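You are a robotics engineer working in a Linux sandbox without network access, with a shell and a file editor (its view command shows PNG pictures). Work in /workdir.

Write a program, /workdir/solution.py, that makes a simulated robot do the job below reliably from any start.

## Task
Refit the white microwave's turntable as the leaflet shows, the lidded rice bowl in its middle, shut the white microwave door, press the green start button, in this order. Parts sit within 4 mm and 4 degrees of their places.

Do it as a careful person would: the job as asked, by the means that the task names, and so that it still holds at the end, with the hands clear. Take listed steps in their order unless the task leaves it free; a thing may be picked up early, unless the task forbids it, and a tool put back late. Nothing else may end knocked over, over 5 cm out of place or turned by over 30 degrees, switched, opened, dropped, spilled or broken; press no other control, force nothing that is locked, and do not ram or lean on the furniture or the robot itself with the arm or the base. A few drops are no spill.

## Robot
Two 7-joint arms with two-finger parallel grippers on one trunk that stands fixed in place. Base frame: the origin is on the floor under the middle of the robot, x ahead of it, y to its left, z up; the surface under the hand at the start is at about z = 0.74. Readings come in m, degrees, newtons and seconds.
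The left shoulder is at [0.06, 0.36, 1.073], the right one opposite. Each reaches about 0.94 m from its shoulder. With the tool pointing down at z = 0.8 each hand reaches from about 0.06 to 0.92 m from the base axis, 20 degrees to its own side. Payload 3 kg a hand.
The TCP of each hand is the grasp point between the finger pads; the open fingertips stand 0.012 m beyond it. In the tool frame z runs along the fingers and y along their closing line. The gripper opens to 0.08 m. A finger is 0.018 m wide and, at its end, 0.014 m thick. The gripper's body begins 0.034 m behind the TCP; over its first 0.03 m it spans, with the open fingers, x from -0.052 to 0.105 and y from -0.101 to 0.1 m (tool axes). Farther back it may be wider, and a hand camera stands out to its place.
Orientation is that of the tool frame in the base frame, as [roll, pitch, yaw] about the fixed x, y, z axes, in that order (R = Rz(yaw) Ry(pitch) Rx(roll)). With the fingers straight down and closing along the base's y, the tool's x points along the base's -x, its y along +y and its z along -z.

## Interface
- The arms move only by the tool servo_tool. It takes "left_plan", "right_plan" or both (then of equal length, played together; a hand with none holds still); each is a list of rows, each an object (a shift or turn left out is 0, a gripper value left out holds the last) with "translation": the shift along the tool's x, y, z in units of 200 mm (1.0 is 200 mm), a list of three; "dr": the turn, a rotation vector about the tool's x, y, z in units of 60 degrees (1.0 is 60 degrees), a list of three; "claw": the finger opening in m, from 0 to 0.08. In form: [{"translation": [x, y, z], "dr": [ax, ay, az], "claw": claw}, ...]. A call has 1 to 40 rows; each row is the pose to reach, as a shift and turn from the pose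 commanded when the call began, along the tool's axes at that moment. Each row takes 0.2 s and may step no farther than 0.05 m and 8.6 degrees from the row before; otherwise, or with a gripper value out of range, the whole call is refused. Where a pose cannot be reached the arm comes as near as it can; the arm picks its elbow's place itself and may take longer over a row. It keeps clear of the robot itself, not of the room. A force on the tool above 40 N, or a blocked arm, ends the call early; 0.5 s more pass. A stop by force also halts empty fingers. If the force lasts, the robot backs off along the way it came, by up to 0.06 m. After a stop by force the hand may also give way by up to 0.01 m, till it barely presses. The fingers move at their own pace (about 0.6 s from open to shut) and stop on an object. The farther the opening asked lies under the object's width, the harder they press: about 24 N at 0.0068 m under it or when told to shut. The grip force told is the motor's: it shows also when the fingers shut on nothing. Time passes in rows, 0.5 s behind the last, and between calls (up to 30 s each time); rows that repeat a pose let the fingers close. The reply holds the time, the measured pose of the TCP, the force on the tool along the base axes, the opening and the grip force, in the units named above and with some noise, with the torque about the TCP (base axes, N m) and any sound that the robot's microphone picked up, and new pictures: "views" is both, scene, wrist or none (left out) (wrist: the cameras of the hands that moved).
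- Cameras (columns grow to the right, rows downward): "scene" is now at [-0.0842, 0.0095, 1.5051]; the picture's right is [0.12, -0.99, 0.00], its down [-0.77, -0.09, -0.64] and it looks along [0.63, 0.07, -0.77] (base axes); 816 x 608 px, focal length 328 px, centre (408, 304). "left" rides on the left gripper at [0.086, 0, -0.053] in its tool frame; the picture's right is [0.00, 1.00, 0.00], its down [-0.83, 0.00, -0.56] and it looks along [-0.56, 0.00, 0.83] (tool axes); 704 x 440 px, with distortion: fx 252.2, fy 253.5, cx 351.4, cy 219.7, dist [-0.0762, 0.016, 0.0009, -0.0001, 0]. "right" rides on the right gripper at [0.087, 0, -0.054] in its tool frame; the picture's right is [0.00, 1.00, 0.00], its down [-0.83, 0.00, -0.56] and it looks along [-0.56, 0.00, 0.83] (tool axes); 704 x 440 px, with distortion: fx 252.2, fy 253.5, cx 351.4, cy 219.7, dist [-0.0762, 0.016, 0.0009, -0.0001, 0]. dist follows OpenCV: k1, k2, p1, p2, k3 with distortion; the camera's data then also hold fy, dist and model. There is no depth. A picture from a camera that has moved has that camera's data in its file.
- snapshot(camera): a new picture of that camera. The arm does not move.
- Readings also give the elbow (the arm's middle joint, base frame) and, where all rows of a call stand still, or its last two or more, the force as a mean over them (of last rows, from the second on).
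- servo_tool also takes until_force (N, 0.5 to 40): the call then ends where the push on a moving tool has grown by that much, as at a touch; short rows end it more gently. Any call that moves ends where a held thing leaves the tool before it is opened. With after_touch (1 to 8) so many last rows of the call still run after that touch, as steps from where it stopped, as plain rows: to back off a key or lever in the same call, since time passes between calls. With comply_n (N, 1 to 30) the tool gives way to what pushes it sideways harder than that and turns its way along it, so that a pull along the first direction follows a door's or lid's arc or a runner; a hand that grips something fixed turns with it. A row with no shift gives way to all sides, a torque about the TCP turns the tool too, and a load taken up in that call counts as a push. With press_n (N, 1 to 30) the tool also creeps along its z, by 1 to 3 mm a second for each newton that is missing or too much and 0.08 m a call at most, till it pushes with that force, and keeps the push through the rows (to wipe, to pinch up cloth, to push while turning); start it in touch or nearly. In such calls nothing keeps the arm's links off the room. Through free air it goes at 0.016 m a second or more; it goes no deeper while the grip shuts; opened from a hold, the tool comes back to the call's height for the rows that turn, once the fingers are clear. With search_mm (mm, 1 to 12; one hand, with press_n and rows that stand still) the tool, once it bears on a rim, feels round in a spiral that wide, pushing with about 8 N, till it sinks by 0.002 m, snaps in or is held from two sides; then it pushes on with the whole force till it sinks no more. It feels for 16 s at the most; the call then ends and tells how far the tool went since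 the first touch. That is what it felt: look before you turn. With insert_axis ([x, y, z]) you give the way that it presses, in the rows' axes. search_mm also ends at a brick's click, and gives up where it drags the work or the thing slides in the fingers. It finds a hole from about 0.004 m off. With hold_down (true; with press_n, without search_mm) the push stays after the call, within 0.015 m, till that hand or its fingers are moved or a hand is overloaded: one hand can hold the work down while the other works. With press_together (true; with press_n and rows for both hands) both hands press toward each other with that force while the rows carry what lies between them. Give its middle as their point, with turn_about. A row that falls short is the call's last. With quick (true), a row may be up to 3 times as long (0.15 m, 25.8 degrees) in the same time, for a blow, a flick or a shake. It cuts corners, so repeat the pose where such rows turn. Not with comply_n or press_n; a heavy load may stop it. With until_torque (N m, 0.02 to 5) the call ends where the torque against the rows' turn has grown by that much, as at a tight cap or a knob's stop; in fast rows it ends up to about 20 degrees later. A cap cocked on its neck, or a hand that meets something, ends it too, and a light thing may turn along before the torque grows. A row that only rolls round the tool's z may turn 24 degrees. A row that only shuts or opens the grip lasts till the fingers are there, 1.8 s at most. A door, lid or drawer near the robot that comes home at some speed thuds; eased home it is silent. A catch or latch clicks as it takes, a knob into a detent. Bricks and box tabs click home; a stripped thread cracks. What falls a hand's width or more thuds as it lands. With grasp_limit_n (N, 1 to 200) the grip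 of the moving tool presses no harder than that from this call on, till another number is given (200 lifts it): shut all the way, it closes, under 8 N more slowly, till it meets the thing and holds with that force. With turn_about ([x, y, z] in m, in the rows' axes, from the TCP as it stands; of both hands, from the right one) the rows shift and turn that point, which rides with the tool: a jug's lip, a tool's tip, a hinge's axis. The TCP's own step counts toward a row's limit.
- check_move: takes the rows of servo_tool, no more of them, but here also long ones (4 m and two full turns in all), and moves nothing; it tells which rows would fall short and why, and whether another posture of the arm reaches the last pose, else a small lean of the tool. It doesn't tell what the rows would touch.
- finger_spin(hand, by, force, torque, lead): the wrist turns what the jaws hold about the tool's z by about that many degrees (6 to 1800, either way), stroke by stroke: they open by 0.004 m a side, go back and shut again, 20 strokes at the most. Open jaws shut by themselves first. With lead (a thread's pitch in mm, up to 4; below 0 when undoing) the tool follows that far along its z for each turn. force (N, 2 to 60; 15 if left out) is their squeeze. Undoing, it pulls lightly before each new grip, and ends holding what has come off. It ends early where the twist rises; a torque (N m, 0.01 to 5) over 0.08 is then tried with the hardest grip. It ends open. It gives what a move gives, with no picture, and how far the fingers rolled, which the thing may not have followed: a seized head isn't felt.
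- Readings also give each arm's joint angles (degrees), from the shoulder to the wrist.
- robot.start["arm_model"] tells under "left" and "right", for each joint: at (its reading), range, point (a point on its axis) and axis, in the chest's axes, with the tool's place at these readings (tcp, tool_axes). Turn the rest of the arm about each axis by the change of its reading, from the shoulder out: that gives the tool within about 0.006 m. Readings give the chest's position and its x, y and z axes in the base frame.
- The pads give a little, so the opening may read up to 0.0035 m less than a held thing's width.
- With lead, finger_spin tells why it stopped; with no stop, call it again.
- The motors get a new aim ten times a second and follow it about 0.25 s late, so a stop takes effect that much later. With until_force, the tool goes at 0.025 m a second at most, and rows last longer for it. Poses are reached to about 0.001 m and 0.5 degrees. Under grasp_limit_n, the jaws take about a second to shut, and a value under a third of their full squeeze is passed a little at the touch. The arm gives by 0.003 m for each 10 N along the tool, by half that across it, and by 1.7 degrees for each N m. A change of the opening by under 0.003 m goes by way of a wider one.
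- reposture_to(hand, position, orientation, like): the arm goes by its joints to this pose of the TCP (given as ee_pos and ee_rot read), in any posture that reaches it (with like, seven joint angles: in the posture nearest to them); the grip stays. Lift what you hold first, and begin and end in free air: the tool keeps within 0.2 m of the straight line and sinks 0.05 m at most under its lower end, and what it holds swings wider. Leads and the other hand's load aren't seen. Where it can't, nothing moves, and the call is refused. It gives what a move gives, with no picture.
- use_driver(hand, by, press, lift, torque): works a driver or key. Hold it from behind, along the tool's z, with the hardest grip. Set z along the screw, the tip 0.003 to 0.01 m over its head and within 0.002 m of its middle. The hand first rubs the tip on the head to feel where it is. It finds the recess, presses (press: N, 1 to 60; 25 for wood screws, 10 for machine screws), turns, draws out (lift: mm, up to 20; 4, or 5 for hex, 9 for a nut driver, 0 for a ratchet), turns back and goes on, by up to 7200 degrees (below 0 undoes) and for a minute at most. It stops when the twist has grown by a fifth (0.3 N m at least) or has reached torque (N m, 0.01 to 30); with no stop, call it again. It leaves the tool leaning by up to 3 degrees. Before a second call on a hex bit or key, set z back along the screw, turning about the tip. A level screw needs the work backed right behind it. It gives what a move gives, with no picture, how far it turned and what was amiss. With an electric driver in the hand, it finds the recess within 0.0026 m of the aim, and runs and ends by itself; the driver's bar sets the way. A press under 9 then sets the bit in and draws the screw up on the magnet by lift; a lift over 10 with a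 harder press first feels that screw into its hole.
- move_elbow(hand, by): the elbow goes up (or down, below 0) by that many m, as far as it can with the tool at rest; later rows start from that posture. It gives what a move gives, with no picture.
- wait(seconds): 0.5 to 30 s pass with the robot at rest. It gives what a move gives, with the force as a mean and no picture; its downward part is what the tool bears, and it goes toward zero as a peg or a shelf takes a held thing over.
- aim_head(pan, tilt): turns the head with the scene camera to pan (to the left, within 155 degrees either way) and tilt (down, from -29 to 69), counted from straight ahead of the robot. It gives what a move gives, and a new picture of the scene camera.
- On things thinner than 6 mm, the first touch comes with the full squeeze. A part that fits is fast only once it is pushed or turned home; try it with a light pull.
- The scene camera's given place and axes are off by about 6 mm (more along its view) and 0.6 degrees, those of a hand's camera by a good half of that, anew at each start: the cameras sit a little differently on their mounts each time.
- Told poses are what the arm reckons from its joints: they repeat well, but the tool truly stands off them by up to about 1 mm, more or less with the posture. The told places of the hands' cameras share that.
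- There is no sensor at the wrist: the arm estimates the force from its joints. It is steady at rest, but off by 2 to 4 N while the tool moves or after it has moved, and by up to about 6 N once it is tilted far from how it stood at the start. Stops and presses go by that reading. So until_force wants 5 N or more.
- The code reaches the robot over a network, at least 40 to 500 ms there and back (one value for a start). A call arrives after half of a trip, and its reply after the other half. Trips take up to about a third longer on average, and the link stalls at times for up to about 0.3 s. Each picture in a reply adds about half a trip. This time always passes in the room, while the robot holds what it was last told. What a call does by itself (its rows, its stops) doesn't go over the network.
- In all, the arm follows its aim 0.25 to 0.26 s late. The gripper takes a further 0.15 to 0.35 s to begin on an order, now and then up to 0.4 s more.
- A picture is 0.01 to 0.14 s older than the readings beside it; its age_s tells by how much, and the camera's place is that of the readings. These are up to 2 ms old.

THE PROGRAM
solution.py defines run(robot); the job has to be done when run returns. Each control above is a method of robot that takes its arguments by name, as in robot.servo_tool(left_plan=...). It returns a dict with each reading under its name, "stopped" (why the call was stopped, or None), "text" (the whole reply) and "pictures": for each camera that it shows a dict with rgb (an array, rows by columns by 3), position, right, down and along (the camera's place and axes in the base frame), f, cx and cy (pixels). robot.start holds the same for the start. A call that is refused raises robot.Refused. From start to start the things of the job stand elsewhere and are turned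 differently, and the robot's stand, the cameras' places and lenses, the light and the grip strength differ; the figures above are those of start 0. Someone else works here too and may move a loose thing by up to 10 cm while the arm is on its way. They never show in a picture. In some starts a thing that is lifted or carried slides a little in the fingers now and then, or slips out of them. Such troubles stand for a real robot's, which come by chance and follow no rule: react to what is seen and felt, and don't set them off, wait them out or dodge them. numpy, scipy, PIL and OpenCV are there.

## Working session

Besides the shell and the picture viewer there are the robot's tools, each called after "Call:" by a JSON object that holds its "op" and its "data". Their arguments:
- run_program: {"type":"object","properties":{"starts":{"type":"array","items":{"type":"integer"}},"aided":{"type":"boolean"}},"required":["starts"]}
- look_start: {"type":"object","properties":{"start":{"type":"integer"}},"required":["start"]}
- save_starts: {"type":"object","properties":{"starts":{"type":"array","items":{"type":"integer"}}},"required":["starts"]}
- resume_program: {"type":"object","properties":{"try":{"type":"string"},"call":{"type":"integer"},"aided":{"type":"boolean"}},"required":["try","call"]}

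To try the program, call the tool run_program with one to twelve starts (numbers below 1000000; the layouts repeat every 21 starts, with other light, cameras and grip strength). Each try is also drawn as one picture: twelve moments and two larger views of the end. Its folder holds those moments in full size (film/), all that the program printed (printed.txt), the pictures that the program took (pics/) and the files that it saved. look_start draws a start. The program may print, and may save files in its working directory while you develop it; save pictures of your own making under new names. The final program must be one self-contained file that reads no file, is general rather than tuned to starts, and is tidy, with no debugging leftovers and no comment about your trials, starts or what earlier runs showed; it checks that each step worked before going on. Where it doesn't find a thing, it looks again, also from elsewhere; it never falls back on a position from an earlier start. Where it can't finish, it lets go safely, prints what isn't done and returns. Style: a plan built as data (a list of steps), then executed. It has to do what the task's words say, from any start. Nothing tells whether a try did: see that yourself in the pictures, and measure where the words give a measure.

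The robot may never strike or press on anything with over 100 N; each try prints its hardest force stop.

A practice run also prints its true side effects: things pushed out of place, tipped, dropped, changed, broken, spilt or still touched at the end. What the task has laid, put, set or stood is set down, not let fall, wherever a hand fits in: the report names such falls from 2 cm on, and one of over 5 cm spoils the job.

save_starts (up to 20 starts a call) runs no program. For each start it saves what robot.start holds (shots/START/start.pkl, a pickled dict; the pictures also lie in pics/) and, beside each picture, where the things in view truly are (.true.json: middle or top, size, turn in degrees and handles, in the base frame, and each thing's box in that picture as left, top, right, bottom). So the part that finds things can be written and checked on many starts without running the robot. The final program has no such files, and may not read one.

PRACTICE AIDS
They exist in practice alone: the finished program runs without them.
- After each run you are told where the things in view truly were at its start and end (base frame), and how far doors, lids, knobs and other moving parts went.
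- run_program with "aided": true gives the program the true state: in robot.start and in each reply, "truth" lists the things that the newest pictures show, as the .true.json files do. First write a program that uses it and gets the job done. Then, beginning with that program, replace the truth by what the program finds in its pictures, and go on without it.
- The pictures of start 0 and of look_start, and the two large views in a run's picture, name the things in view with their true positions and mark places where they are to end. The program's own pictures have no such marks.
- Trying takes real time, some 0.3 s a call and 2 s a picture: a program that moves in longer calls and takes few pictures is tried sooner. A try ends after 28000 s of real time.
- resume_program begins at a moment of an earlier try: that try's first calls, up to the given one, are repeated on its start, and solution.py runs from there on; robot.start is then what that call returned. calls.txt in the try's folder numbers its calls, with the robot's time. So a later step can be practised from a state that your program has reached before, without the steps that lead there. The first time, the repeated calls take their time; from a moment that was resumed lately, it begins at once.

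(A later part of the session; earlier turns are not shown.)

```bash
cd /workdir/dev && cat e_survey.py f_transfer.py
```

```text
# ---------------------------------------------------------------- finding things

INSPECTION = tool((-.13, 0, .862), 0, 20)


def withdraw_hands(cell):
    """Up, straight back and aside: safe before anything is known of the room."""
    for arm in cell.arms:
        here = arm.pose
        way = [Pose((*here.p[:2], 1.18), here.R), Pose((.33, here.p[1], 1.18), here.R)]
        arm.move(*way, *[arm.chain.pose(PARKED)] * (arm is cell.left), claw=.08)


def calibrate_camera(arm):
    """Finds how the camera sits on its mount from where it sees the finger pads."""
    arm.mount_error = Pose((0, 0, 0))
    view = arm.look()
    view.camera = arm.pose.inverse() * view.camera
    span = (.012, .001)
    seen, score = search(view, pad_outline(arm.opening), arm.mount_error, grid(x=span, y=span, z=span),
                         (.003, .003, .004, .4, .4, .4), blur=2.0, tries=2)
    if score < .6:
        raise Trouble(f"the {arm.name} camera does not see its fingers")
    arm.mount_error = seen.inverse()


def find_microwave(cell):
    arm = cell.right
    ahead = Pose((.75, .05, 0))
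    for vantage in ((.33, -.2, 1.15), (.3, -.1, 1.2), (.3, -.3, 1.2), (.36, 0, 1.2)):
        arm.move(tool(vantage, 0, 90, 180))
        view = arm.look()
        room, score = search(view, MICROWAVE_OUTLINE, ahead, grid(x=(.18, .005), y=(.25, .006), yaw=(8, 4)),
                             (.01, .01, .0003, 0, 0, 2), blur=2.0)
        if score > .45:
            break
    else:
        raise Trouble("the microwave was not found")
    cell.stand_at(room.inverse())
    cell.left.park()
    arm.go(OVERVIEWS[0])
    room, _ = search(arm.look(), MICROWAVE_OUTLINE, Pose((0, 0, 0)), grid(x=(.008, .002), y=(.008, .002), yaw=(1, .5)),
                     (.004, .004, 0, 0, 0, .5))
    cell.stand_at(room.inverse() * cell.base)
    arm.go(INSPECTION)
    cell.stand_at(cell.base + -spot_shaft(arm.look()))


def spot_shaft(view):
    """How far off its expected place a close picture shows the drive shaft: a bright top, dark all round."""
    grey = cv2.GaussianBlur(np.log(view.rgb.mean(2) + 8), (0, 0), .8)
    shifts = grid(x=(.008, .0002), y=(.008, .0002))[:, :3]
    top, rim = (sample(grey, view.project(SHAFT_TOP + shifts[:, None] + radius * heading(np.arange(0, 360, 15))))
                for radius in (.0017, .0033))
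    return shifts[np.argmax(np.tanh((top - rim) / .15).mean(1))]


def spot(view, part, middle, reach):
    """The best match for a part that lies level within reach (x, y) of a point, and its score."""
    step = np.linalg.norm(view.camera.p - middle) / 130
    offsets = grid(x=(reach[0], step), y=(reach[1], step), yaw=(52, 15) if part is COUPLER else (0, 1))
    spread = (.004, .004, 0, 0, 0, 15 if part.marks else 0)
    tint, turns, fits = part.tint_at(Pose(middle)), grid(yaw=(60, 1.5)), []
    for pose, _ in matches(view, part.body(UP), Pose(middle), offsets, spread, tint):
        if part.marks:
            pose = level(pose.p, pose.yaw + turns[np.argmax(view.scores(part.marks(UP), pose, turns)), 5])
        fits.append(settle(view, part.outline(view, pose), pose, spread, tint, (3, 2, 2)))
    pose, score = best_of(fits)
    return level(pose.p, wrap(pose.yaw, 120)), score


def refine(view, part, guesses, reach, spread, close=True):
    """The best match for a part near any of some poses, of which the first is the likeliest, and its score."""
    step = np.linalg.norm(view.camera.p - guesses[0].p) / 130
    tint = part.tint_at(guesses[0], close)
    offsets, starts, fits = grid(x=(reach, step), y=(reach, step)), [], []
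    for guess in guesses:
        scores = view.scores(part.outline(view, guess), guess, offsets, tint, 1.5)
        starts.append((guess + offsets[np.argmax(scores), :3], scores.max()))
    for pose, score in [(guesses[0], 0)] + sorted(starts, key=lambda start: -start[1])[:3]:
        for reaches in ((7, 6, 5), (4, 3, 3), (2.5, 2, 2)):
            pose, score = settle(view, part.outline(view, pose), pose, spread, tint, reaches)
        fits.append((pose, score))
    return max(fits, key=lambda fit: fit[1] - 6 * np.linalg.norm(fit[0].p - guesses[0].p)
               - .3 * np.linalg.norm(guesses[0].rotvec_to(fit[0])))


OVERVIEWS = [tool((-.33, -.17, 1.0), 0, 50), tool((-.33, -.05, .93), 0, 45), tool((-.3, -.3, .95), -10, 50),
             tool((-.36, -.12, .9), 0, 30), tool((-.24, -.4, .97), -20, 50)]


def sighting(view, part, middle, reach):
    """The best match for a part in a region, and its score; it may lean, or lie on something."""
    flat, score = spot(view, part, np.array(middle), reach)
    perched, better = refine(view, part, [flat], .002, (.004, .004, .004, 3, 3, 2), close=False)
    raised = perched.tilt > 3.5 or perched.p[2] - middle[2] > (.004 if inside(flat) else .006)
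    return (perched, better) if raised and better > score + .03 else (flat, score)


def note(cell, view, part, regions, clarity=1.0):
    """Notes where a picture shows a part, and tells whether it does."""
    place, score = best_of(sighting(view, part, *region) for region in regions)
    log('inspect' if inside(place) else 'survey', part.name, place.p, round(place.yaw), round(float(score), 2), err(cell, part, place))
    if shown := score > clarity * part.least_score:
        cell.places[part] = place
    return shown


def waiting_area(part):
    return [((-.12, -.43, part.rest), (.2, .14)) if part is PLATE else ((-.24, -.14, part.rest), (.15, .33))]


def cavity(part):
    heights = {part.seat, min(part.seat, BOWL.seat)}
    return [(UP * part.seat, (.008, .008))] + [((-part.radius / 2, 0, z), (.135 - part.radius / 2, .15 - part.radius))
                                               for z in heights]


def look_from(cell, vantage):
    """A picture from the right hand, taken as near to a pose as there is room."""
    arm = cell.right
    cell.left.park()
    hand, around = np.concatenate([HAND_BALLS, finger_balls(.08)]), arm.obstacles()
    poses = [vantage + (-back, 0, back / 4) for back in np.arange(0, .21, .04)]
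    arm.go(next((pose for pose in poses if around.gap_along(hand, [pose]) > .01), poses[-1]))
    if arm.opening < .07:
        arm.grip(.08)
    return arm.look()


def inspect(cell, part):
    """Looks into the cavity for a part."""
    view = look_from(cell, INSPECTION + ((-.04, 0, .01) if part.seat > PLATE.seat else 0))
    if part is PLATE:
        note(cell, view, RING, cavity(RING)[:1], clarity=.7)
    return note(cell, view, part, cavity(part))


def find(cell, part):
    """Looks from one place after another till the part is seen; notes the parts that wait as well."""
    if part in cell.places and inside(cell.places[part]) and inspect(cell, part):
        return
    for vantage in OVERVIEWS:
        view = look_from(cell, vantage)
        for other in PARTS[PARTS.index(part) + 1:]:
            note(cell, view, other, waiting_area(other))
        if note(cell, view, part, waiting_area(part) + cavity(part)):
            return
    if not inspect(cell, part):
        raise Trouble(f"the {part.name} was not found")


# ---------------------------------------------------------------- choosing how to carry a part

def pinch(point, yaw, dip, roll=0):
    """Tool pose that has the lowest corner of the pads at a point."""
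    pose = tool(point, yaw, dip, roll)
    return pose * Pose((.009 * np.sign(pose.R[2, 0]), 0, -.012))


def penalty(room, enough):
    return 4 * max(0, 1 - room / enough) ** 2 if room > 0 else np.inf


DRAGS = sorted((np.array([x, y, 0]) for x in np.arange(-.1, .03, .02) for y in np.arange(-.06, .07, .02)),
               key=np.linalg.norm)
STAGING_SPOTS = list(product(np.arange(-.34, -.17, .04), np.arange(-.28, .09, .04), [COUNTER]))


@dataclass(eq=False)
class Grip:
    pose: Pose          # of the tool, in the part's frame
    width: float
    cost: float = 0
    enters: bool = True

    @property
    def opening(self):
        return self.width + .014


@dataclass
class Trip:
    cost: float = np.inf
    grip: Grip = None
    drag: np.ndarray = None     # shift along the counter before the part is lifted
    goal: Pose = None           # where the part ends
    arm: Arm = None

    def __lt__(self, other):
        return self.cost < other.cost


class Planner:
    """Finds an arm, a grip and a free way that bring a part to its seat, or else to a handier spot."""

    part = None
    grips = ()
    drags = DRAGS
    hands = ("right", "left")
    carry_height = .803
    hover = .016            # how far over its seat it arrives
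    fair_cost = np.inf      # above this, a stop on the counter for a new grip is considered
    may_swing = True        # whether the arm may take up another posture with the part in hand

    def __init__(self, cell, ignoring=None):
        self.cell, self.place = cell, cell.places[self.part]
        self.harmless = [self.part, ignoring, *(part for part, place in cell.places.items() if inside(place))]
        self.around = cell.obstacles(self.harmless)
        self.within = inside(self.place) and self.place.p[2] > self.part.seat - .02
        if self.within:
            self.drags, self.may_swing = DRAGS[:1], False
            self.carry_height = max(self.place.p[2] + .004, self.part.seat + self.hover)

    # -- the stretches of a trip, as tool poses

    def approach(self, grip, place):
        grasp = place * grip.pose
        slant = grasp.R[:, 2] * -.035 + UP * (0 if inside(place) else .02)
        return [grasp + slant, grasp + slant * .3, grasp]

    def lift(self, grip, place, drag):
        grasp = place * grip.pose
        return [grasp + UP * .003, grasp + (drag + UP * .003), grasp + (drag + UP * (self.carry_height - place.p[2]))]

    def passage(self, grip, goal):
        return []

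    def descent(self, grip, goal):
        back = PANEL - .015 - self.part.radius if inside(goal) and not self.within else 0
        return [goal * grip.pose + (back, 0, self.carry_height - goal.p[2]), goal * grip.pose + UP * self.hover]

    def onward(self, grip, goal):
        return self.passage(grip, goal) + self.descent(grip, goal) + self.approach(grip, goal)[::-1]

    def legs(self, trip, place):
        """The ways that the arm has to follow without a change of posture."""
        first = self.approach(trip.grip, place) + self.lift(trip.grip, place, trip.drag)
        second = self.onward(trip.grip, trip.goal)
        return [first, second] if self.may_swing else [first + second]

    # -- what they cost

    def crowding(self, way, grip, loaded):
        """A cost for how near hand and part come to other things."""
        way, small = dense(way, .012), finger_balls(grip.opening)
        if loaded:
            small = np.concatenate([finger_balls(grip.width), placed(self.part.balls, grip.pose.inverse())])
        cost = penalty(self.around.gap_along(HAND_BALLS, way) - .002, .012)
        return cost if cost == np.inf else cost + penalty(self.around.gap_along(small, way), .005)

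    def fetching(self, grip, place, drags):
        """Cost of taking the part up from a place, and the drag that frees it."""
        faces_robot = (place * grip.pose).R[0, 2] < -.3
        cost = np.inf if faces_robot else self.crowding(self.approach(grip, place), grip, False)
        best, best_drag = np.inf, None
        for drag in drags:
            extra = 10 * np.linalg.norm(drag)
            if cost + extra < cost + best:
                extra += self.crowding(self.lift(grip, place, drag), grip, True) / 2
                best, best_drag = (extra, drag) if extra < best else (best, best_drag)
        return grip.cost + cost + best, best_drag

    def yaw_cost(self, yaw):
        return abs(yaw) / 400

    def seatings(self, grip):
        """Yields (cost, seat) for the ways that the part, so held, goes in."""
        for yaw in range(-180, 180, 10):
            seat = level(self.cell.seat_of(self.part), yaw)
            cost = self.yaw_cost(yaw) if (seat * grip.pose).R[0, 2] > .3 else np.inf
            for way, loaded in ((self.approach(grip, seat), False), (self.descent(grip, seat), True)):
                cost += cost < np.inf and self.crowding(way, grip, loaded)
            if cost < np.inf:
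                yield cost, seat

    # -- the search

    def direct_trips(self, place, seatings, drags):
        trips = []
        for grip, seats in seatings.items():
            fetch, drag = self.fetching(grip, place, drags)
            trips += [Trip(fetch + cost, grip, drag, seat) for cost, seat in seats if fetch < np.inf]
        return sorted(trips)

    def fetches(self):
        """The beginnings of trips, the cheapest first."""
        fetches = ((grip, *self.fetching(grip, self.place, self.drags)) for grip in self.grips)
        return sorted(Trip(cost, grip, drag) for grip, cost, drag in fetches)

    def free_spots(self):
        spots = [level(*spot) for spot in product(STAGING_SPOTS, (-40, -20, 0, 20) if self.part.marks else [0])]
        return [spot for spot in spots if self.around.gap_along(self.part.balls + (0, 0, .01, .01), [spot]) > 0]

    def handy_spots(self, seatings):
        """Free spots on the counter from which the part can go straight to its seat, with the cost of that."""
        onward = [(self.direct_trips(spot, seatings, DRAGS[:1]), spot) for spot in self.free_spots()]
        onward = sorted((entry for entry in onward if entry[0]), key=lambda entry: entry[0][0])
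        return [(self.cheapest(trips[:4], spot).cost, spot) for trips, spot in onward[:16]]

    def staged_trip(self, spots):
        """The best trip to any of some (cost, spot) on the counter."""
        trips, spots = [], sorted(spots, key=lambda entry: entry[0])[:5]
        for fetch, (onward, spot), yaw in product(self.fetches()[:8], spots, range(0, 360, 120 if self.part.marks else 20)):
            goal = level(spot.p, spot.yaw + yaw)
            cost = self.fetching(fetch.grip, goal, DRAGS[:1])[0] + abs(wrap(goal.yaw - self.place.yaw)) / 90
            trips.append(Trip(fetch.cost + cost + onward, fetch.grip, fetch.drag, goal))
        return self.cheapest(sorted(trips), self.place)

    def cheapest(self, trips, place):
        """Gives the trips an arm; returns the best one."""
        best = Trip()
        for trip, (rank, name) in product(trips[:40], enumerate(self.hands)):
            if (cost := trip.cost + rank) < best.cost:
                arm, grip = getattr(self.cell, name), trip.grip
                crossing = [self.lift(grip, place, trip.drag)[-1], self.onward(grip, trip.goal)[0]]
                cost += self.crowding(crossing, grip, True) / 2
                cost += sum(1 + 2 * (grip is failed.grip) for failed in self.cell.failures if arm is failed.arm)
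                for leg in self.legs(trip, place):
                    cost += cost < best.cost and 2 * penalty(arm.plan(leg, self.around)[0], .02)
                best = min(best, Trip(cost, grip, trip.drag, trip.goal, arm))
        return best

    def choose(self):
        seatings = {grip: seats for grip in self.grips
                    if (grip.enters or self.within) and (seats := list(self.seatings(grip)))}
        direct = self.cheapest(self.direct_trips(self.place, seatings, self.drags), self.place)
        staged = self.staged_trip(self.handy_spots(seatings)) if direct.cost > self.fair_cost else Trip()
        return staged if staged.cost + 3 < direct.cost else direct

    def footprint(self):
        """Balls that cover the hand where it is low over the counter as it takes the part."""
        way = self.approach(self.fetches()[0].grip, self.place)
        balls = np.concatenate([placed(HAND_BALLS, pose) for pose in way])
        return balls[balls[:, 2] - balls[:, 3] < .82]
```

```bash
cd /workdir/dev && cat g_parts.py
```

```text
# ---------------------------------------------------------------- handling the parts

class Transfer(Planner):
    """Takes a part up, carries it and sets it down."""

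    arm = grip = None
    press = .002        # how far under its place the part is aimed
    slide = .01         # how far it may have slid in the fingers
    sinkings = (0, .0035, .007, .01)

    def run(self, trip):
        if trip.arm is None:
            raise Trouble(f"there is no free way to fetch the {self.part.name}")
        self.arm, self.grip = trip.arm, trip.grip
        self.cell.corrections += self.within
        try:
            self.fetch(trip)
            if self.may_swing:
                self.arm.go(*self.onward(self.held, trip.goal))
            self.carry(trip.goal)
            if inside(trip.goal):
                self.seat(trip.goal)
            else:
                self.check_load(self.watch(trip.goal))
                self.lower(trip.goal)
        except Trouble:
            self.cell.failures += [trip] * (not self.lost())
            self.back_out()
            raise
        self.release()

    def done(self):
        return self.cell.seated(self.part) and self.yaw_cost(self.place.yaw) < 9

    def back_out(self):
        """Puts a part that is still held back by the way it came, and frees the fingers."""
        arm = self.arm
        if arm.load and self.lost():
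            self.put_down()
        elif arm.load:
            arm.retrace()
            arm.load, self.cell.places[self.part] = None, self.place
        arm.grip(max(arm.opening, self.grip.opening))
        if np.linalg.norm(arm.pose.p - (self.place * self.grip.pose).p) < .05:
            arm.servo(dense([arm.pose, *self.approach(self.grip, self.place)[1::-1]], .008))

    def lost(self):
        return self.arm.opening < max(self.grip.width / 3, .001)

    @property
    def held(self):
        """The grip as it has turned out, but for the part's tilt."""
        part = self.arm.pose * self.arm.hold
        return Grip(level(part.p, part.yaw).inverse() * self.arm.pose, self.grip.width)

    def watch(self, target):
        """Takes a picture, and makes sure in it that nothing has been moved into the way to a place."""
        cell, view = self.cell, self.arm.look()
        for other in {RING, BOWL, LID}.intersection(cell.places).difference(self.harmless):
            seen, score = spot(view, other, cell.places[other].p, (.11, .11))
            if score > .47 and .012 < np.linalg.norm(seen.p - cell.places[other].p) < .11:
                log('moved', other.name, seen.p, err(cell, other, seen))
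                cell.places[other] = seen
                self.around = cell.obstacles(self.harmless)
                if not inside(target) and self.fetching(self.grip, target, DRAGS[:1])[0] == np.inf:
                    raise Trouble(f"the {other.name} has come into the way")
        return view

    def confirm(self, place):
        """Looks at the part from close by and gives its exact place; a grazing view counts for little."""
        view = self.watch(place)
        seen, score = refine(view, self.part, [place], .01, (.003, .003, 0, 0, 0, 2))
        log('confirm', seen.p - place.p, round(float(score), 2), err(self.cell, self.part, seen))
        if score < .6 * self.part.least_score:
            raise Trouble(f"the {self.part.name} is no longer where it was")
        sight = view.camera.p - place.apply(self.part.balls[:, :3].mean(0))
        return seen + (place.p - seen.p) * max(0, 1 - 2.5 * sight[2] ** 2 / (sight @ sight))

    def fetch(self, trip):
        arm = self.arm
        arm.other.park()
        arm.go(*self.legs(trip, self.place)[0], without=[self.part])
        self.take(self.confirm(self.place), trip.drag)
        self.check_load(self.watch(trip.goal))

    def take(self, place, drag):
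        arm, grip = self.arm, self.grip
        arm.grip(grip.opening)
        self.close_in(self.approach(grip, place)[1], 10)
        place = self.confirm(place)
        self.close_in(place * grip.pose, 6)
        arm.grip(0, 200 if grip.enters else 16)
        self.pick_up(arm.pose.inverse() * place)
        arm.move(*self.lift(self.held, place, drag), stride=.015)

    def close_in(self, pose, force):
        if self.arm.touch(pose, force, force / 2000) and np.linalg.norm(self.arm.pose.p - pose.p) > .004:
            raise Trouble(f"the hand met something on its way to the {self.part.name}")

    def carry(self, goal):
        self.arm.move(*self.descent(self.held, goal)[:-1], stride=.02, degrees=4)

    def pick_up(self, hold):
        if not -.005 < self.arm.opening - self.grip.width < .007:
            raise Trouble(f"the fingers missed the {self.part.name}")
        self.arm.load, self.arm.hold, self.arm.trail = self.part, hold, []
        del self.cell.places[self.part]

    def put_down(self):
        part = self.arm.pose * self.arm.hold
        self.cell.places[self.part], self.arm.load = level(part.p, part.yaw), None

    def slips(self, pose):
        """Poses that the held part may have turned and sunk to."""
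        about = self.arm.pose
        return [pose.turned(about.R[:, 1], degrees, about.p) + UP * -sunk
                for sunk, degrees in product(self.sinkings, (0, -4, 4, -8, 8, -13, 13))]

    def check_load(self, view):
        """Sees how the part sits in the fingers."""
        arm, part = self.arm, self.part
        seen, score = refine(view, part, self.slips(arm.pose * arm.hold), self.slide, (.002, .002, .002, 2, 2, 3))
        log('load', seen.p - (arm.pose * arm.hold).p, 'tilt', round(seen.tilt, 1), round(float(score), 2), err(self.cell, part, seen))
        if part is PLATE and inside(seen): log('    ring', (true_pose(self.cell, RING).p * 1e3).round(1)[:2], 'coupler', round(true_pose(self.cell, COUPLER).yaw), 'F', arm.read('wrist_force').round(1)) if TRUTH else 0
        if self.lost() or score < .18:
            raise Trouble(f"the {part.name} has slipped")
        arm.hold = arm.pose.inverse() * seen

    def bring(self, goal):
        """The tool pose that shifts the held part to a place and turns it to that place's yaw."""
        held = self.arm.pose * self.arm.hold
        return self.arm.pose.turned(UP, goal.yaw - held.yaw, held.p) + (goal.p - held.p)

    def seat(self, goal):
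        self.arm.move(self.bring(goal + UP * self.hover), stride=.02)
        view = self.arm.look()
        self.check_load(view)
        self.lower(goal + self.seat_shift(view))

    def seat_shift(self, view):
        """How far off its expected place a picture shows the seat."""
        return 0

    def lower(self, goal):
        """Lets the part down till it bears; returns how far above the goal it then is."""
        self.arm.move(self.bring(goal + UP * self.hover), stride=.015)
        self.arm.touch(self.bring(goal + UP * -self.press), stride=.0015)
        return (self.arm.pose * self.arm.hold).p[2] - goal.p[2]

    def release(self):
        arm, grip = self.arm, self.held
        arm.grip(grip.width + .006)
        self.put_down()
        arm.move(*self.approach(grip, self.cell.places[self.part])[1::-1], stride=.008)


def coupler_grips():
    """Across two lobe tips for the way in; steep ones, also on a lobe or in a notch, for tight spots."""
    for side in range(0, 360, 60):
        sign = 1 if side % 120 else -1
        tips, lobe, notch = sign * .0072 * heading(side), sign * -.017 * heading(side), sign * -.0046 * heading(side)
        for dip in (40, 44):
            yield Grip(pinch(tips + UP * .002, side, dip), .0337)
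        for skew in (0, -12, 12):
            yield Grip(pinch(tips + UP * .005, side + skew, 36), .0337, 3 + abs(skew) / 12, False)
        for (point, yaw, width), skew, (dip, roll), height in product(
                ((tips, side, .0337), (lobe, side, .0086), (notch, side + 90, .03)), (0, -12, 12),
                ((39, 0), (48, 0), (58, 0), (70, 0), (83, 0), (64, 180), (73, 180), (83, 180)), (.002, .005)):
            corner = point + UP * height - heading(yaw) * .008 * (dip - 45) / 45
            yield Grip(pinch(corner, yaw + skew, dip, roll), width, abs(skew) / 12 + 300 * height, False)


class CouplerTransfer(Transfer):
    part, grips, fair_cost, sinkings = COUPLER, list(coupler_grips()), 8, (0, .0035)

    def yaw_cost(self, yaw):
        """The lobes are to lie between the plate's studs, and the plate comes in a little turned."""
        return (wrap(yaw - self.cell.places[PLATE].yaw - 25, 120) / 10) ** 2 + abs(yaw) / 400

    def seat(self, goal):
        arm = self.arm
        arm.move(goal * self.held.pose + (-.038, 0, .017))
        view = arm.look()
        self.check_load(view)
        goal = goal + spot_shaft(view)
        log('goal', goal.p)
        self.cell.sounds.clear()
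        height = self.lower(goal)
        log('height', height, self.cell.heard("snap"))
        if not self.cell.heard("snap"):
            arm.servo([arm.pose] * 8, press_n=10, insert_axis=(-arm.pose.R[2]).tolist(),
                      **({"search_mm": 4} if height > .004 else {}))


def ring_grips():
    for at, side, dip in product(range(0, 360, 10), (-90, 90), (42, 50)):
        if abs(wrap(at, 120)) > 15:
            yield Grip(pinch(.0835 * heading(at) + UP * .002, at + side, dip), .006, 2)


class RingTransfer(Transfer):
    part, grips, press, fair_cost = RING, list(ring_grips()), .0003, 16

    def yaw_cost(self, yaw):
        """One wheel is to stand at the back, where the plate comes down first."""
        return (wrap(yaw, 120) / 8) ** 2 + abs(yaw) / 400

    @staticmethod
    def drift(ring):
        """How far the plate will push it sideways, toward the far wheel."""
        return heading(wrap(ring.yaw, 120)) * (0, .005, 0)

    def seat_shift(self, view):
        coupler, score = refine(view, COUPLER, [self.cell.places[COUPLER]], .005, (.003, .003, 0, 0, 0, 2))
        log('   ref', coupler.p, round(float(score), 2))
        return coupler.p * (1, 1, 0) * (score > .4) - self.drift(self.arm.pose * self.arm.hold)

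    def done(self):
        """Sideways it has to lie exactly, for under the plate it can only be shifted to and fro."""
        aside, yaw = (self.place.p + self.drift(self.place))[1], wrap(self.place.yaw, 120)
        return super().done() and max(abs(aside) / .0014, abs(yaw) / 15) < 1 + self.cell.corrections / 3


class PlateTransfer(Transfer):
    """The plate is taken by its rim, one finger over and one under it, and pivots in that grip."""

    part, hands, drags, carry_height, slide, may_swing = PLATE, ("right",), DRAGS[:1], .915, .003, False
    grips = [Grip(tool(heading(yaw) * -.1035 + UP * .004, yaw, -5, 90), .008) for yaw in range(-180, 180, 4)]

    # Stations of the hand: distance from the plate's axis, height over its underside, dip.
    COME = ((.135, .05, 30), (.12, .032, 30), (.085, .032, 30))
    RAISE = ((.085, .045, 20), (.085, .058, 10), (.085, .07, 0))
    LAY = ((.099, .0615, 0), (.102, .0527, 0), (.102, .049, 5), (.102, .0438, 11),
           (.102, .0342, 20), (.102, .0278, 26), (.1025, .0212, 31), (.103, .0105, 37))
    SLIP_UNDER = ((.16, .03, 35), (.135, .0168, 35), (.112, .0168, 35))
    SHORT = (-.0105, 0, 0)
    ROUND_PANEL = ((-.22, -.42), (-.29, -.36), (-.325, -.28), (-.33, -.17), (-.285, -.08), (-.22, -.03))

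    @staticmethod
    def stations(grip, place, stations):
        yaw = (place * grip.pose).heading
        return [tool(place.p - heading(yaw) * out + UP * up, yaw, dip, 90) for out, up, dip in stations]

    def approach(self, grip, place):
        return self.stations(grip, place, self.SLIP_UNDER if inside(place) else self.COME)

    def lift(self, grip, place, drag):
        if self.within:
            return self.stations(grip, place, self.LAY[-2:-4:-1])
        raised = self.stations(grip, place, self.RAISE)[-1]
        return [raised, raised + UP * (self.carry_height - raised.p[2])]

    def descent(self, grip, goal):
        """Round the panel, with the wrist kept between the two arms' bases, and into the cavity."""
        if self.within:
            return self.stations(grip, goal, self.LAY[-3:-2])
        way, between = [], self.cell.base.apply((.1, .05, 0))
        for x, y in self.ROUND_PANEL:
            yaw = bearing((x, y, 0) - between)
            way.append(tool((x, y, self.carry_height) - .1 * heading(yaw), yaw, 0, 90))
        over = self.stations(grip, goal + self.SHORT, self.LAY)[0]
        return [*way, over + (-.11, -.008, .05), over + UP * .008, over]

    def crowding(self, way, grip, loaded):
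        return super().crowding(way, grip, loaded and not self.within)

    def seatings(self, grip):
        """The hand points straight in, and the studs are to come between the coupler's lobes."""
        yaw = -grip.pose.heading
        if abs(skew := wrap(yaw - self.cell.places[COUPLER].yaw, 120)) < 20:
            yield (skew / 10) ** 2, level((0, 0, PLATE.seat), yaw)

    def done(self):
        """It is down over the coupler, where it has some play."""
        return (np.abs(self.place.p - self.cell.seat_of(PLATE)) < (.0065, .0065, .003)).all() and self.place.tilt < 3.5

    def slips(self, pose):
        about = self.arm.pose
        return [pose.turned(about.R[:, 0], pitch, about.p).turned(about.R[:, 2], roll, about.p)
                for pitch, roll in product(sorted(range(-14, 15, 2), key=abs), (0, -3, 3, -6, 6))]

    def take(self, place, drag):
        arm, grip = self.arm, self.grip
        _, near, under = self.approach(grip, place)
        arm.grip(.02 if self.within else .08)
        self.close_in(near, 10)
        self.close_in(under, 6)
        arm.grip(0, 16 if self.within else 200)
        self.pick_up(arm.pose.inverse() * (place + (.005, 0, 0)) if self.within else grip.pose.inverse())
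        if self.within:
            return self.pivot(self.LAY[:-4:-1], 6)
        arm.move(*self.stations(grip, place, self.RAISE), stride=.005, degrees=2)
        arm.move(self.lift(grip, place, drag)[-1], stride=.01)

    def carry(self, goal):
        """The plate lands short, where it cannot squeeze the ring out, and stays tilted."""
        if not self.within:
            super().carry(goal)
            self.arm.grip(0, 16)
            self.pivot(self.LAY[:1], 13)
            self.shift(goal + self.SHORT)
            self.pivot(self.LAY[:-2], 7)

    def shift(self, goal):
        """Slides the plate, which rests on its far side, to a place."""
        arm = self.arm
        arm.move(arm.pose + (goal.p - (arm.pose * arm.hold).p) * (1, 1, 0), stride=.002)

    def pivot(self, stations, tilt):
        """Takes the plate's near side from one station through others, to about this tilt."""
        arm, before = self.arm, self.arm.pose * self.arm.hold
        first, *rest = self.stations(self.grip, level(UP * PLATE.seat, arm.pose.heading - self.grip.pose.heading), stations)
        if rest:
            arm.move(*(pose + (arm.pose.p - first.p) * (1, 1, 0) for pose in rest), stride=.003, degrees=2)
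        plate = arm.pose * tool(self.grip.pose.p, self.grip.pose.heading, arm.pose.dip - tilt, 90).inverse()
        arm.hold = arm.pose.inverse() * (plate + (before.p - plate.p) * (1, 1, 0) if rest else plate)
        self.check_load(arm.look())

    def seat(self, goal):
        """The landing has pushed the ring to the back; the plate goes as far, and draws it forward as it is let down."""
        arm = self.arm
        self.shift(goal + (.001, 0, 0))
        self.check_load(arm.look())
        self.pivot(self.LAY[-3:], 2)
        for aside in ((0, 0, 0), (3, 0, 0), (0, 3, 0), (0, -3, 0), (-3, 0, 0)):
            plate = arm.pose * arm.hold
            self.shift(goal + np.array(aside) / 1000)
            if plate.p[2] - .095 * plate.R[0, 2] < PLATE.seat + .003:
                break
            self.check_load(arm.look())

    def release(self):
        """The upper finger lifts off, and the lower one is drawn out from under the rim."""
        arm = self.arm
        widths = np.array([.004, .008, .008])
        arm.servo([arm.pose + UP * .4 * width for width in widths], arm.opening + widths)
        self.put_down()
        arm.move(arm.pose + (-.035, 0, 0), arm.pose + (-.06, 0, .013), stride=.003)


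def bowl_grips():
    """On the wall, from the side, leaning out as the wall does."""
    for yaw, side in product(range(-90, 91, 15), (-1, 1)):
        point = .0565 * heading(yaw + 90 * side) + UP * .049
        yield Grip(tool(point, yaw, 32).turned(heading(yaw), -18 * side, point), .005)


class BowlTransfer(Transfer):
    part, grips, carry_height, hover, may_swing = BOWL, list(bowl_grips()), .819, .006, False

    def approach(self, grip, place):
        """Over the rim with a low wrist, then down."""
        grasp = place * grip.pose
        above = grasp.turned(grasp.R[:, 1], 14, grasp.p) + UP * .02
        return [above + -.04 * heading(grasp.heading), above, grasp]

    def descent(self, grip, goal):
        """It sinks as soon as it is past the plate's rim."""
        front, over = super().descent(grip, goal)
        if self.within or not inside(goal):
            return [front, over]
        return [front, front + (over.p[0] - front.p[0] - .06, 0, 0), over]

    def bring(self, goal):
        """The hand also makes up for the bowl's tilt."""
        return goal * self.arm.hold.inverse()

    def out_of_the_way(self):
        """The trip to where the bowl least hampers the fetching of the parts that go in before it."""
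        earlier = [kind(self.cell, BOWL) for kind in (CouplerTransfer, RingTransfer, PlateTransfer)]
        hands = np.concatenate([transfer.footprint() for transfer in earlier])
        return self.staged_trip([(3 * penalty((cdist([spot.p[:2]], hands[:, :2]) - hands[:, 3]).min() - .04, .08), spot)
                                 for spot in self.free_spots()])


KNOB = UP * .028


def knob_grip(yaw, dip):
    """On the lid's knob, with the camera hanging down."""
    return Grip(tool(KNOB, yaw, dip, 180) * Pose((-.005, 0, -.008)), .021)


class LidTransfer(Transfer):
    """The hand has to be steep at the counter and low in the cavity, so the knob pivots in the fingers on the way."""

    STEEP, LOW = 47, 22
    part, carry_height, hover = LID, .864, .011
    grips = [knob_grip(*angles) for angles in product(range(-90, 91, 15), (STEEP, LOW))]

    @staticmethod
    def on_bowl(place):
        return place.p[2] > LID.seat - .02

    def approach(self, grip, place):
        """In the cavity the camera has to hop over the plate's rim."""
        grasp = place * (self.lowered(grip) if self.on_bowl(place) else grip).pose
        steps = ((.04, .014), (.008, .009)) if inside(place) else ((.03, .06), (.012, .025))
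        return [grasp + (UP * up - heading(grasp.heading) * back) for back, up in steps] + [grasp]

    def fetching(self, grip, place, drags):
        return super().fetching(grip, place, drags) if self.on_bowl(place) == (grip.pose.dip < 30) else (np.inf, None)

    def lift(self, grip, place, drag):
        up, aside, high = super().lift(grip, place, drag)
        return [up, high] if self.within else [up, aside, aside + UP * .015, up + (-.27 - place.p[0], 0, .83 - place.p[2])]

    def lowered(self, grip):
        return grip if grip.pose.dip < 35 else knob_grip(grip.pose.heading, self.LOW)

    def seatings(self, grip):
        return super().seatings(self.lowered(grip))

    def levelling(self, grip, goal):
        """The way to the roof's lip, and the hand's swing while the lip holds the lid's far edge down."""
        if self.within:
            return [], []
        lid = level(heading((goal * grip.pose).heading) * -.046 + (FRONT, 0, CEILING - .0128), goal.yaw)
        under = lid * grip.pose
        lead = [under + (-.08, -.04, -.06), under + UP * -.01]
        return lead, [under.turned(under.R[:, 1], degrees, lid.apply(KNOB))
                      for degrees in np.linspace(0, self.LOW - grip.pose.dip, 4)]

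    def passage(self, grip, goal):
        lead, swing = self.levelling(grip, goal)
        return lead + swing

    def descent(self, grip, goal):
        over = goal * self.lowered(grip).pose + UP * self.hover
        return [over + (-.172, 0, .1), over + (-.13, 0, .01), over + (-.1, 0, 0)] * (not self.within) + [over, over]

    def carry(self, goal):
        arm = self.arm
        lead, swing = self.levelling(self.held, goal)
        if swing:
            arm.move(*lead, stride=.02, degrees=4)
            self.check_load(arm.look())
            _, swing = self.levelling(self.held, goal)
            arm.grip(0, 5)
            arm.move(*swing, stride=.003, degrees=1.5)
            arm.grip(0)
            arm.hold = swing[-1].inverse() * swing[0] * arm.hold
            arm.move(arm.pose + UP * -.03)
            self.check_load(arm.look())
        super().carry(goal)
```

```bash
cd /workdir/dev && cat h_job.py z_dev.py x_main.py mk.sh g.sh s.sh c.sh rp.py
```

```text
# ---------------------------------------------------------------- the steps

def get_ready(cell, attempt):
    if attempt == 0:
        withdraw_hands(cell)
    for arm in cell.arms:
        calibrate_camera(arm)
    cell.stand_at(Pose((0, 0, 0)))
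    find_microwave(cell)
    return True


def next_trip(cell, kind):
    """A part's best trip, or first one that takes the bowl out of its way; and the transfer that makes it."""
    transfer = kind(cell)
    trip = transfer.choose()
    if trip.cost > 10 and kind.part.seat < BOWL.seat and kind(cell, BOWL).choose().cost + 4 < trip.cost:
        mover = BowlTransfer(cell)
        aside = mover.out_of_the_way()
        if aside.arm and np.linalg.norm(aside.goal.p - mover.place.p) > .02:
            return mover, aside
    return transfer, trip


def fit(kind):
    """The step that brings a part to its seat and looks whether it sits there."""
    part = kind.part

    def act(cell, attempt):
        find(cell, part)
        if kind(cell).done():
            return True
        transfer, trip = next_trip(cell, kind)
        transfer.run(trip)
        return inside(trip.goal) and inspect(cell, part) and kind(cell).done()

    return act


def roomiest(cell, ways):
    """Takes an arm, its fingers shut, to the beginning of the first way that it has room for."""
    for enough in (ROOMY, 0):
        for way, arm in product(ways, cell.arms[::-1]):
            if arm.plan(way, cell.obstacles())[0] > enough:
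                arm.other.park()
                arm.grip(0)
                arm.go(*way)
                cell.sounds.clear()
                return arm, way
    raise Trouble("neither arm has room for the move")


def nudge_plate(cell, shift):
    """The fingertips tip the plate's near side down and slide it; toward the back the ring goes along."""
    spot = pinch((-.095, 0, BOWL.seat), 0, 42)
    arm, (above, down) = roomiest(cell, [[spot + UP * .025, spot + UP * -.007]])
    shift = shift + .0008 * heading(bearing(shift))
    log('nudge', shift)
    arm.move(spot + UP * .004, stride=.01)
    arm.move(down, down, down + shift, down + shift, spot + (shift + UP * .005), stride=.002)
    arm.move(above)


def centre_turntable(cell, attempt):
    """A ring too far forward is nudged back; one too far back comes forward as the plate is let down anew."""
    if not inspect(cell, PLATE):
        raise Trouble("the glass turntable was not seen")
    ring, plate = (cell.places[part].p * (1, 1, 0) for part in (RING, PLATE))
    ring_off, plate_off = np.linalg.norm([ring, plate], axis=1)
    close = min(.0026 + .0003 * attempt, .0037)
    if ring_off > close and ring[0] < -.0015:
        nudge_plate(cell, (-ring[0] - .0005, -plate[1], 0))
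    elif ring_off > .0037 and ring[0] > .0015:
        transfer = PlateTransfer(cell)
        transfer.run(transfer.choose())
    elif plate_off > max(close, ring_off):
        nudge_plate(cell, (min(-plate[0], max(-plate[0] - ring[0], 0) / 2), -plate[1], 0))
    else:
        return ring_off < .004
    return False


def shut_door(cell, attempt):
    """The fingertips push the door round by its outer face and ease it home."""
    homes = [tool((PANEL - .012, y, .995), 0, dip, 180) for y, dip in product((-.07, -.02), (78, 88))]
    arcs = [[home.turned(UP, -angle, HINGE) for angle in range(97, 3, -3)] for home in homes]
    arm, way = roomiest(cell, [[arc[0] + UP * .07, *arc] for arc in arcs])
    arm.move(*way[1:], stride=.013)
    met = arm.touch(arm.pose + (.03, 0, 0), 15 + 5 * attempt, .002)
    home = met and abs(arm.pose.p[0] - homes[0].p[0]) < .005
    arm.move(arm.pose + (-.04, 0, .01))
    cell.door = SHUT_DOOR if home else OPEN_DOOR
    return home and (cell.heard("click") or attempt > 0)


def press_start(cell, attempt):
    presses = [tool(START_BUTTON, yaw, 12) * Pose((0, 0, -.012)) for yaw in (0, -10, 10)]
    arm, (before, press) = roomiest(cell, [[press + (-.08, 0, 0), press] for press in presses])
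    span = (.01, .001)
    shift, score = search(arm.look(), BUTTON_OUTLINE, Pose((0, 0, 0)), grid(y=span, z=span), (0, .002, .002, 0, 0, 0),
                          "green")
    log('button', shift.p, score)
    if score < .3:
        raise Trouble("the green button was not seen")
    arm.move(press + shift.p + (-.012, 0, 0))
    arm.touch(press + shift.p + (.008, 0, 0), 8 + 3 * attempt, .001)
    arm.move(before)
    return cell.heard("click")


@dataclass
class Step:
    title: str
    act: Callable       # does the step, or a part of it, and tells whether it is then done
    attempts: int


PLAN = [
    Step("find the microwave", get_ready, 2),
    Step("put the drive coupler on the shaft", fit(CouplerTransfer), 8),
    Step("lay the roller ring in its track", fit(RingTransfer), 7),
    Step("set the glass turntable on the coupler", fit(PlateTransfer), 6),
    Step("centre the turntable and its ring", centre_turntable, 8),
    Step("stand the rice bowl in its middle", fit(BowlTransfer), 6),
    Step("put the lid on the bowl", fit(LidTransfer), 6),
    Step("shut the door", shut_door, 3),
    Step("press the green start button", press_start, 3),
]


def carry_out(cell, step):
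    cell.failures, cell.corrections = [], 0
    for attempt in range(step.attempts):
        try:
            if step.act(cell, attempt):
                return True
        except Trouble as trouble:
            print(f"{step.title}: {trouble}")
    return False


def run(robot):
    cell = Cell(robot)
    for number, step in enumerate(PLAN):
        if not carry_out(cell, step):
            for arm in cell.arms[:2 * number]:
                with suppress(Trouble):
                    arm.park()
            print("Not done:", "; ".join(step.title for step in PLAN[number:]))
            return
    print("Done.")


import pickle, time, traceback, base64, sys
np.set_printoptions(precision=4, suppress=True, linewidth=200)
META = []; TRUTH = {}; NCALL = [0]; VERBOSE = [True]
_call, _look = Cell.call, Arm.look
LOG = open('log.txt', 'w', buffering=1); _print = print
def log(*a): _print(*a, file=LOG)
def print(*a): log(*a); _print(*a)
def call(self, control, **kw):
    NCALL[0] += 1
    try:
        rep = _call(self, control, **kw)
    except Trouble as t:
        log('  #%d REFUSED' % NCALL[0], t); raise
    for t in rep.get('truth') or []: TRUTH[t['name']] = dict(t, call=NCALL[0])
    h = kw.get('hand') or ('left' if 'left_plan' in kw else 'right' if 'right_plan' in kw else None)
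    if h:
        a = getattr(self, h); P = a.pose; z = P.R[:, 2]
        extra = {k: v for k, v in rep.items() if not k.startswith(('left', 'right', 'chest', 'head', 'stopped in', 'stops so')) and k not in ('t', 'text', 'pictures', 'truth', 'taken') and v}
        log('  #%d %s %s t%.0f' % (NCALL[0], h[0], control[:4], rep['t']), P.p, 'h%.0f d%.0f' % (np.degrees(np.arctan2(z[1], z[0])), P.dip),
              'F', a.read('wrist_force').round(1), 'o%.4f g%.0f' % (a.opening, a.read('grip_force')), 'q', a.posture.round().astype(int).tolist(),
              ('off %.0f' % np.abs(a.posture - kw['like']).max()) if 'like' in kw else '', extra or '')
    return rep
def look(self):
    v = _look(self); c = self.cell
    META.append(dict(call=NCALL[0], hand=self.name, camera=(v.camera.p, v.camera.R), base=(c.base.p, c.base.R), tool=(self.pose.p, self.pose.R), opening=self.opening,
                     by=[sys._getframe(k).f_code.co_name for k in (1, 2)], load=self.load and self.load.name, hold=self.load and (self.hold.p, self.hold.R),
                     truth={k: t for k, t in TRUTH.items() if t['call'] == NCALL[0]}))
    pickle.dump(META, open('meta.pkl', 'wb'))
    return v
Cell.call, Arm.look = call, look
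NAMES = {COUPLER: ('drive coupler', .006), RING: ('roller ring', .007), PLATE: ('small glass turntable', .004), BOWL: ('bowl of lemon rice', .0275), LID: ('splatter lid', .018)}
def true_pose(cell, part):
    n, h = NAMES[part]; t = TRUTH[n]; yaw = t['yaw'] + 90
    off = {COUPLER: .004, RING: .0052}.get(part, 0)
    return cell.base * level(np.array(t['centre']) - UP * h - off * heading(yaw), yaw)
def save_state(cell, tag, step=0):
    pr = lambda P: P and (P.p, P.R)
    st = dict(step=step, call=NCALL[0], readings={k: v for k, v in cell.readings.items() if k not in ('pictures', 'text', 'truth')}, base=pr(cell.base), truth=TRUTH,
              places={p.name: pr(P) for p, P in cell.places.items()}, arms=[(pr(a.mount_error), a.load and a.load.name, pr(a.hold)) for a in cell.arms])
    pickle.dump(st, open('state_%s.pkl' % tag, 'wb')); log('STATE', tag, 'call', NCALL[0], 't', cell.readings['t'], frame_err(cell) if tag == '0' else '')
def make_cell(robot):
    for t in robot.start.get('truth') or []: TRUTH[t['name']] = dict(t, call=0)
    if not STATE: return Cell(robot)
    st = pickle.loads(base64.b64decode(STATE)); TRUTH.update(st['truth']); NCALL[0] = st['call']
    class R: start = st['readings']
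    cell = Cell(R); cell.robot = robot; cell.stand_at(Pose(*st['base'])); by = {p.name: p for p in PARTS}
    cell.places = {by[n]: Pose(*P) for n, P in st['places'].items()}
    for a, (m, l, h) in zip(cell.arms, st['arms']): a.mount_error, a.load, a.hold = Pose(*m), by.get(l), h and Pose(*h)
    return cell
def err(cell, part, P):
    t = TRUTH.get(NAMES[part][0])
    if not t: return ''
    T = true_pose(cell, part)
    h = UP * NAMES[part][1]
    return 'ERR %s %.0f true %s yaw %.0f tilt %s%s' % (((P.apply(h) - T.apply(h)) * 1e3).round(1), wrap(P.yaw - T.yaw, 120), T.p.round(3), T.yaw, t['tilt'], '' if t['call'] == NCALL[0] else ' (old)')
def frame_err(cell):
    return TRUTH and ((cell.base.apply(np.array(TRUTH['white microwave door']['pivot']) * (1, 1, 0) + (.161, -.168, 0)) * 1e3).round(1), round(cell.base.yaw, 2))
def begin(robot):
    cell = make_cell(robot)
    if not STATE:
        withdraw_hands(cell)
        for a in cell.arms: calibrate_camera(a)
        find_microwave(cell)
        log('frame', frame_err(cell))
        save_state(cell, 'begin')
    return cell
def show(cell,a,tag,parts=None):
    v=a.look()
    for p in parts or (PLATE,):
        t=TRUTH[NAMES[p][0]]; c=cell.base.apply(t['centre']); d=turn(UP,-a.pose.heading)@(c-a.pose.p)
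        if t['call']==NCALL[0]: log(tag,p.name[-5:],c.round(4),'yaw',t['yaw']+90,'tilt',t['tilt'],t['foot_top_z'],'rel',(d*1e3).round(1),'o %.4f'%a.opening,'F',a.read('wrist_force').round(1),'T',a.read('wrist_torque').round(2))
    return v
def pin(cell): cell.stand_at(Pose(-(np.array(TRUTH['white microwave door']['pivot'])*(1,1,0)+(.161,-.168,0))))
def run(robot):
    cell=make_cell(robot); t0=time.time(); first=pickle.loads(base64.b64decode(STATE)).get('step',FIRST) if STATE else 0
    for n,step in list(enumerate(PLAN))[first:LAST]:
        log('==',step.title)
        if not carry_out(cell,step): print('NOT DONE',step.title); return
        save_state(cell,str(n),n+1)
    print('DONE real %.0f s cpu %.0f'%(time.time()-t0,time.process_time()))
FIRST=0; LAST=99
_choose=Planner.choose
def choose(self):
    t0=time.process_time(); T=_choose(self)
    if T.arm is None: log('trip NONE',self.place.p.round(3),round(self.place.yaw),'tilt %.0f'%self.place.tilt); return T
    G=self.place*T.grip.pose
    log('trip',T.arm.name,'h%.0f d%.0f'%(G.heading,G.dip),'w',T.grip.width,'drag',T.drag[:2],'to',T.goal.p.round(3),round(T.goal.yaw),'cost %.1f'%T.cost,'%.0fs'%(time.process_time()-t0)); return T
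Planner.choose=choose
#!/bin/bash
# mk.sh experiment.py [state.pkl]
cd /workdir/dev; cat [a-h]_*.py z_dev.py $1 > ../solution.py
if [ -n "$2" ]; then echo "STATE='$(base64 -w0 ../runs/$2)'" >> ../solution.py; else echo "STATE=None" >> ../solution.py; fi
cd /tmp; python3 -c "exec(open(\"/workdir/solution.py\").read())"
#!/bin/bash
# g.sh run [pattern] : compact log
grep -v '^  #\|^survey' /workdir/runs/$1/log.txt | grep -E "${2:-.}" | sed 's/  */ /g; s/\[ /[/g; s/ \]/]/g; s/\([[ -]\)0\./\1./g' | uniq | cut -c1-${W:-150}
#!/bin/bash
# s.sh run 'step words' [pattern]: one step's log
sed -n "/^== .*$2/,/^STATE/p" /workdir/runs/$1/log.txt | grep -v '^survey' | grep -E "${3:-^[^ ]|^   }" | sed 's/q \[[^]]*\]//; s/  */ /g; s/\[ /[/g; s/ \]/]/g; s/\([[ -]\)0\./\1./g; s/; the commanded pose[^"'"'"']*//' | awk '/^ ring \[.*coupler/{print prev, $0; prev=""; next}{if(prev)print prev; prev=$0}END{print prev}' | uniq | cut -c1-${W:-165}
#!/bin/bash
# c.sh from to [n-th last run] : call lines
d=/workdir/runs/$3
grep '^  #' $d/log.txt | awk -v a=$1 -v b=$2 '{n=substr($1,2)+0; if(n>=a&&n<=b)print}' | sed 's/q \[[^]]*\]//; s/  */ /g' | cut -c1-${W:-150}
import pickle,glob,sys,numpy as np
def P(t,off):
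    y=np.radians(t['yaw']+90); return np.array(t['centre'][:2])-off*np.array([np.cos(y),np.sin(y)])
for d in sorted(sum((glob.glob('/workdir/runs/'+g) for g in sys.argv[1:]),[])):
    try: M=pickle.load(open(d+'/meta.pkl','rb'))
    except Exception: continue
    T={}; out=[]; last=None; S=None
    for m in M:
        T.update(m['truth'])
        if 'white microwave door' in T: S=np.array(T['white microwave door']['pivot'][:2])+(.161,-.168)
        p,r=T.get('small glass turntable'),T.get('roller ring')
        if S is None or not p or not r or np.linalg.norm(P(r,0)-S)>.03: continue
        s='R%d,%d'%tuple(np.round((P(r,.0052)-S)*1e3))
        if np.linalg.norm(P(p,0)-S)<.04: s+=' P%d,%d/%d'%(*np.round((P(p,0)-S)*1e3),p['tilt'])
        elif m['load']=='roller ring': continue
        if s!=last: out.append(s)
        last=s; yaw=(r['yaw']+150)%120-60
    if out: print(d.split('/')[-1],'yaw%d'%yaw,' | '.join(out[:int(__import__('os').environ.get('N',8))]))
```

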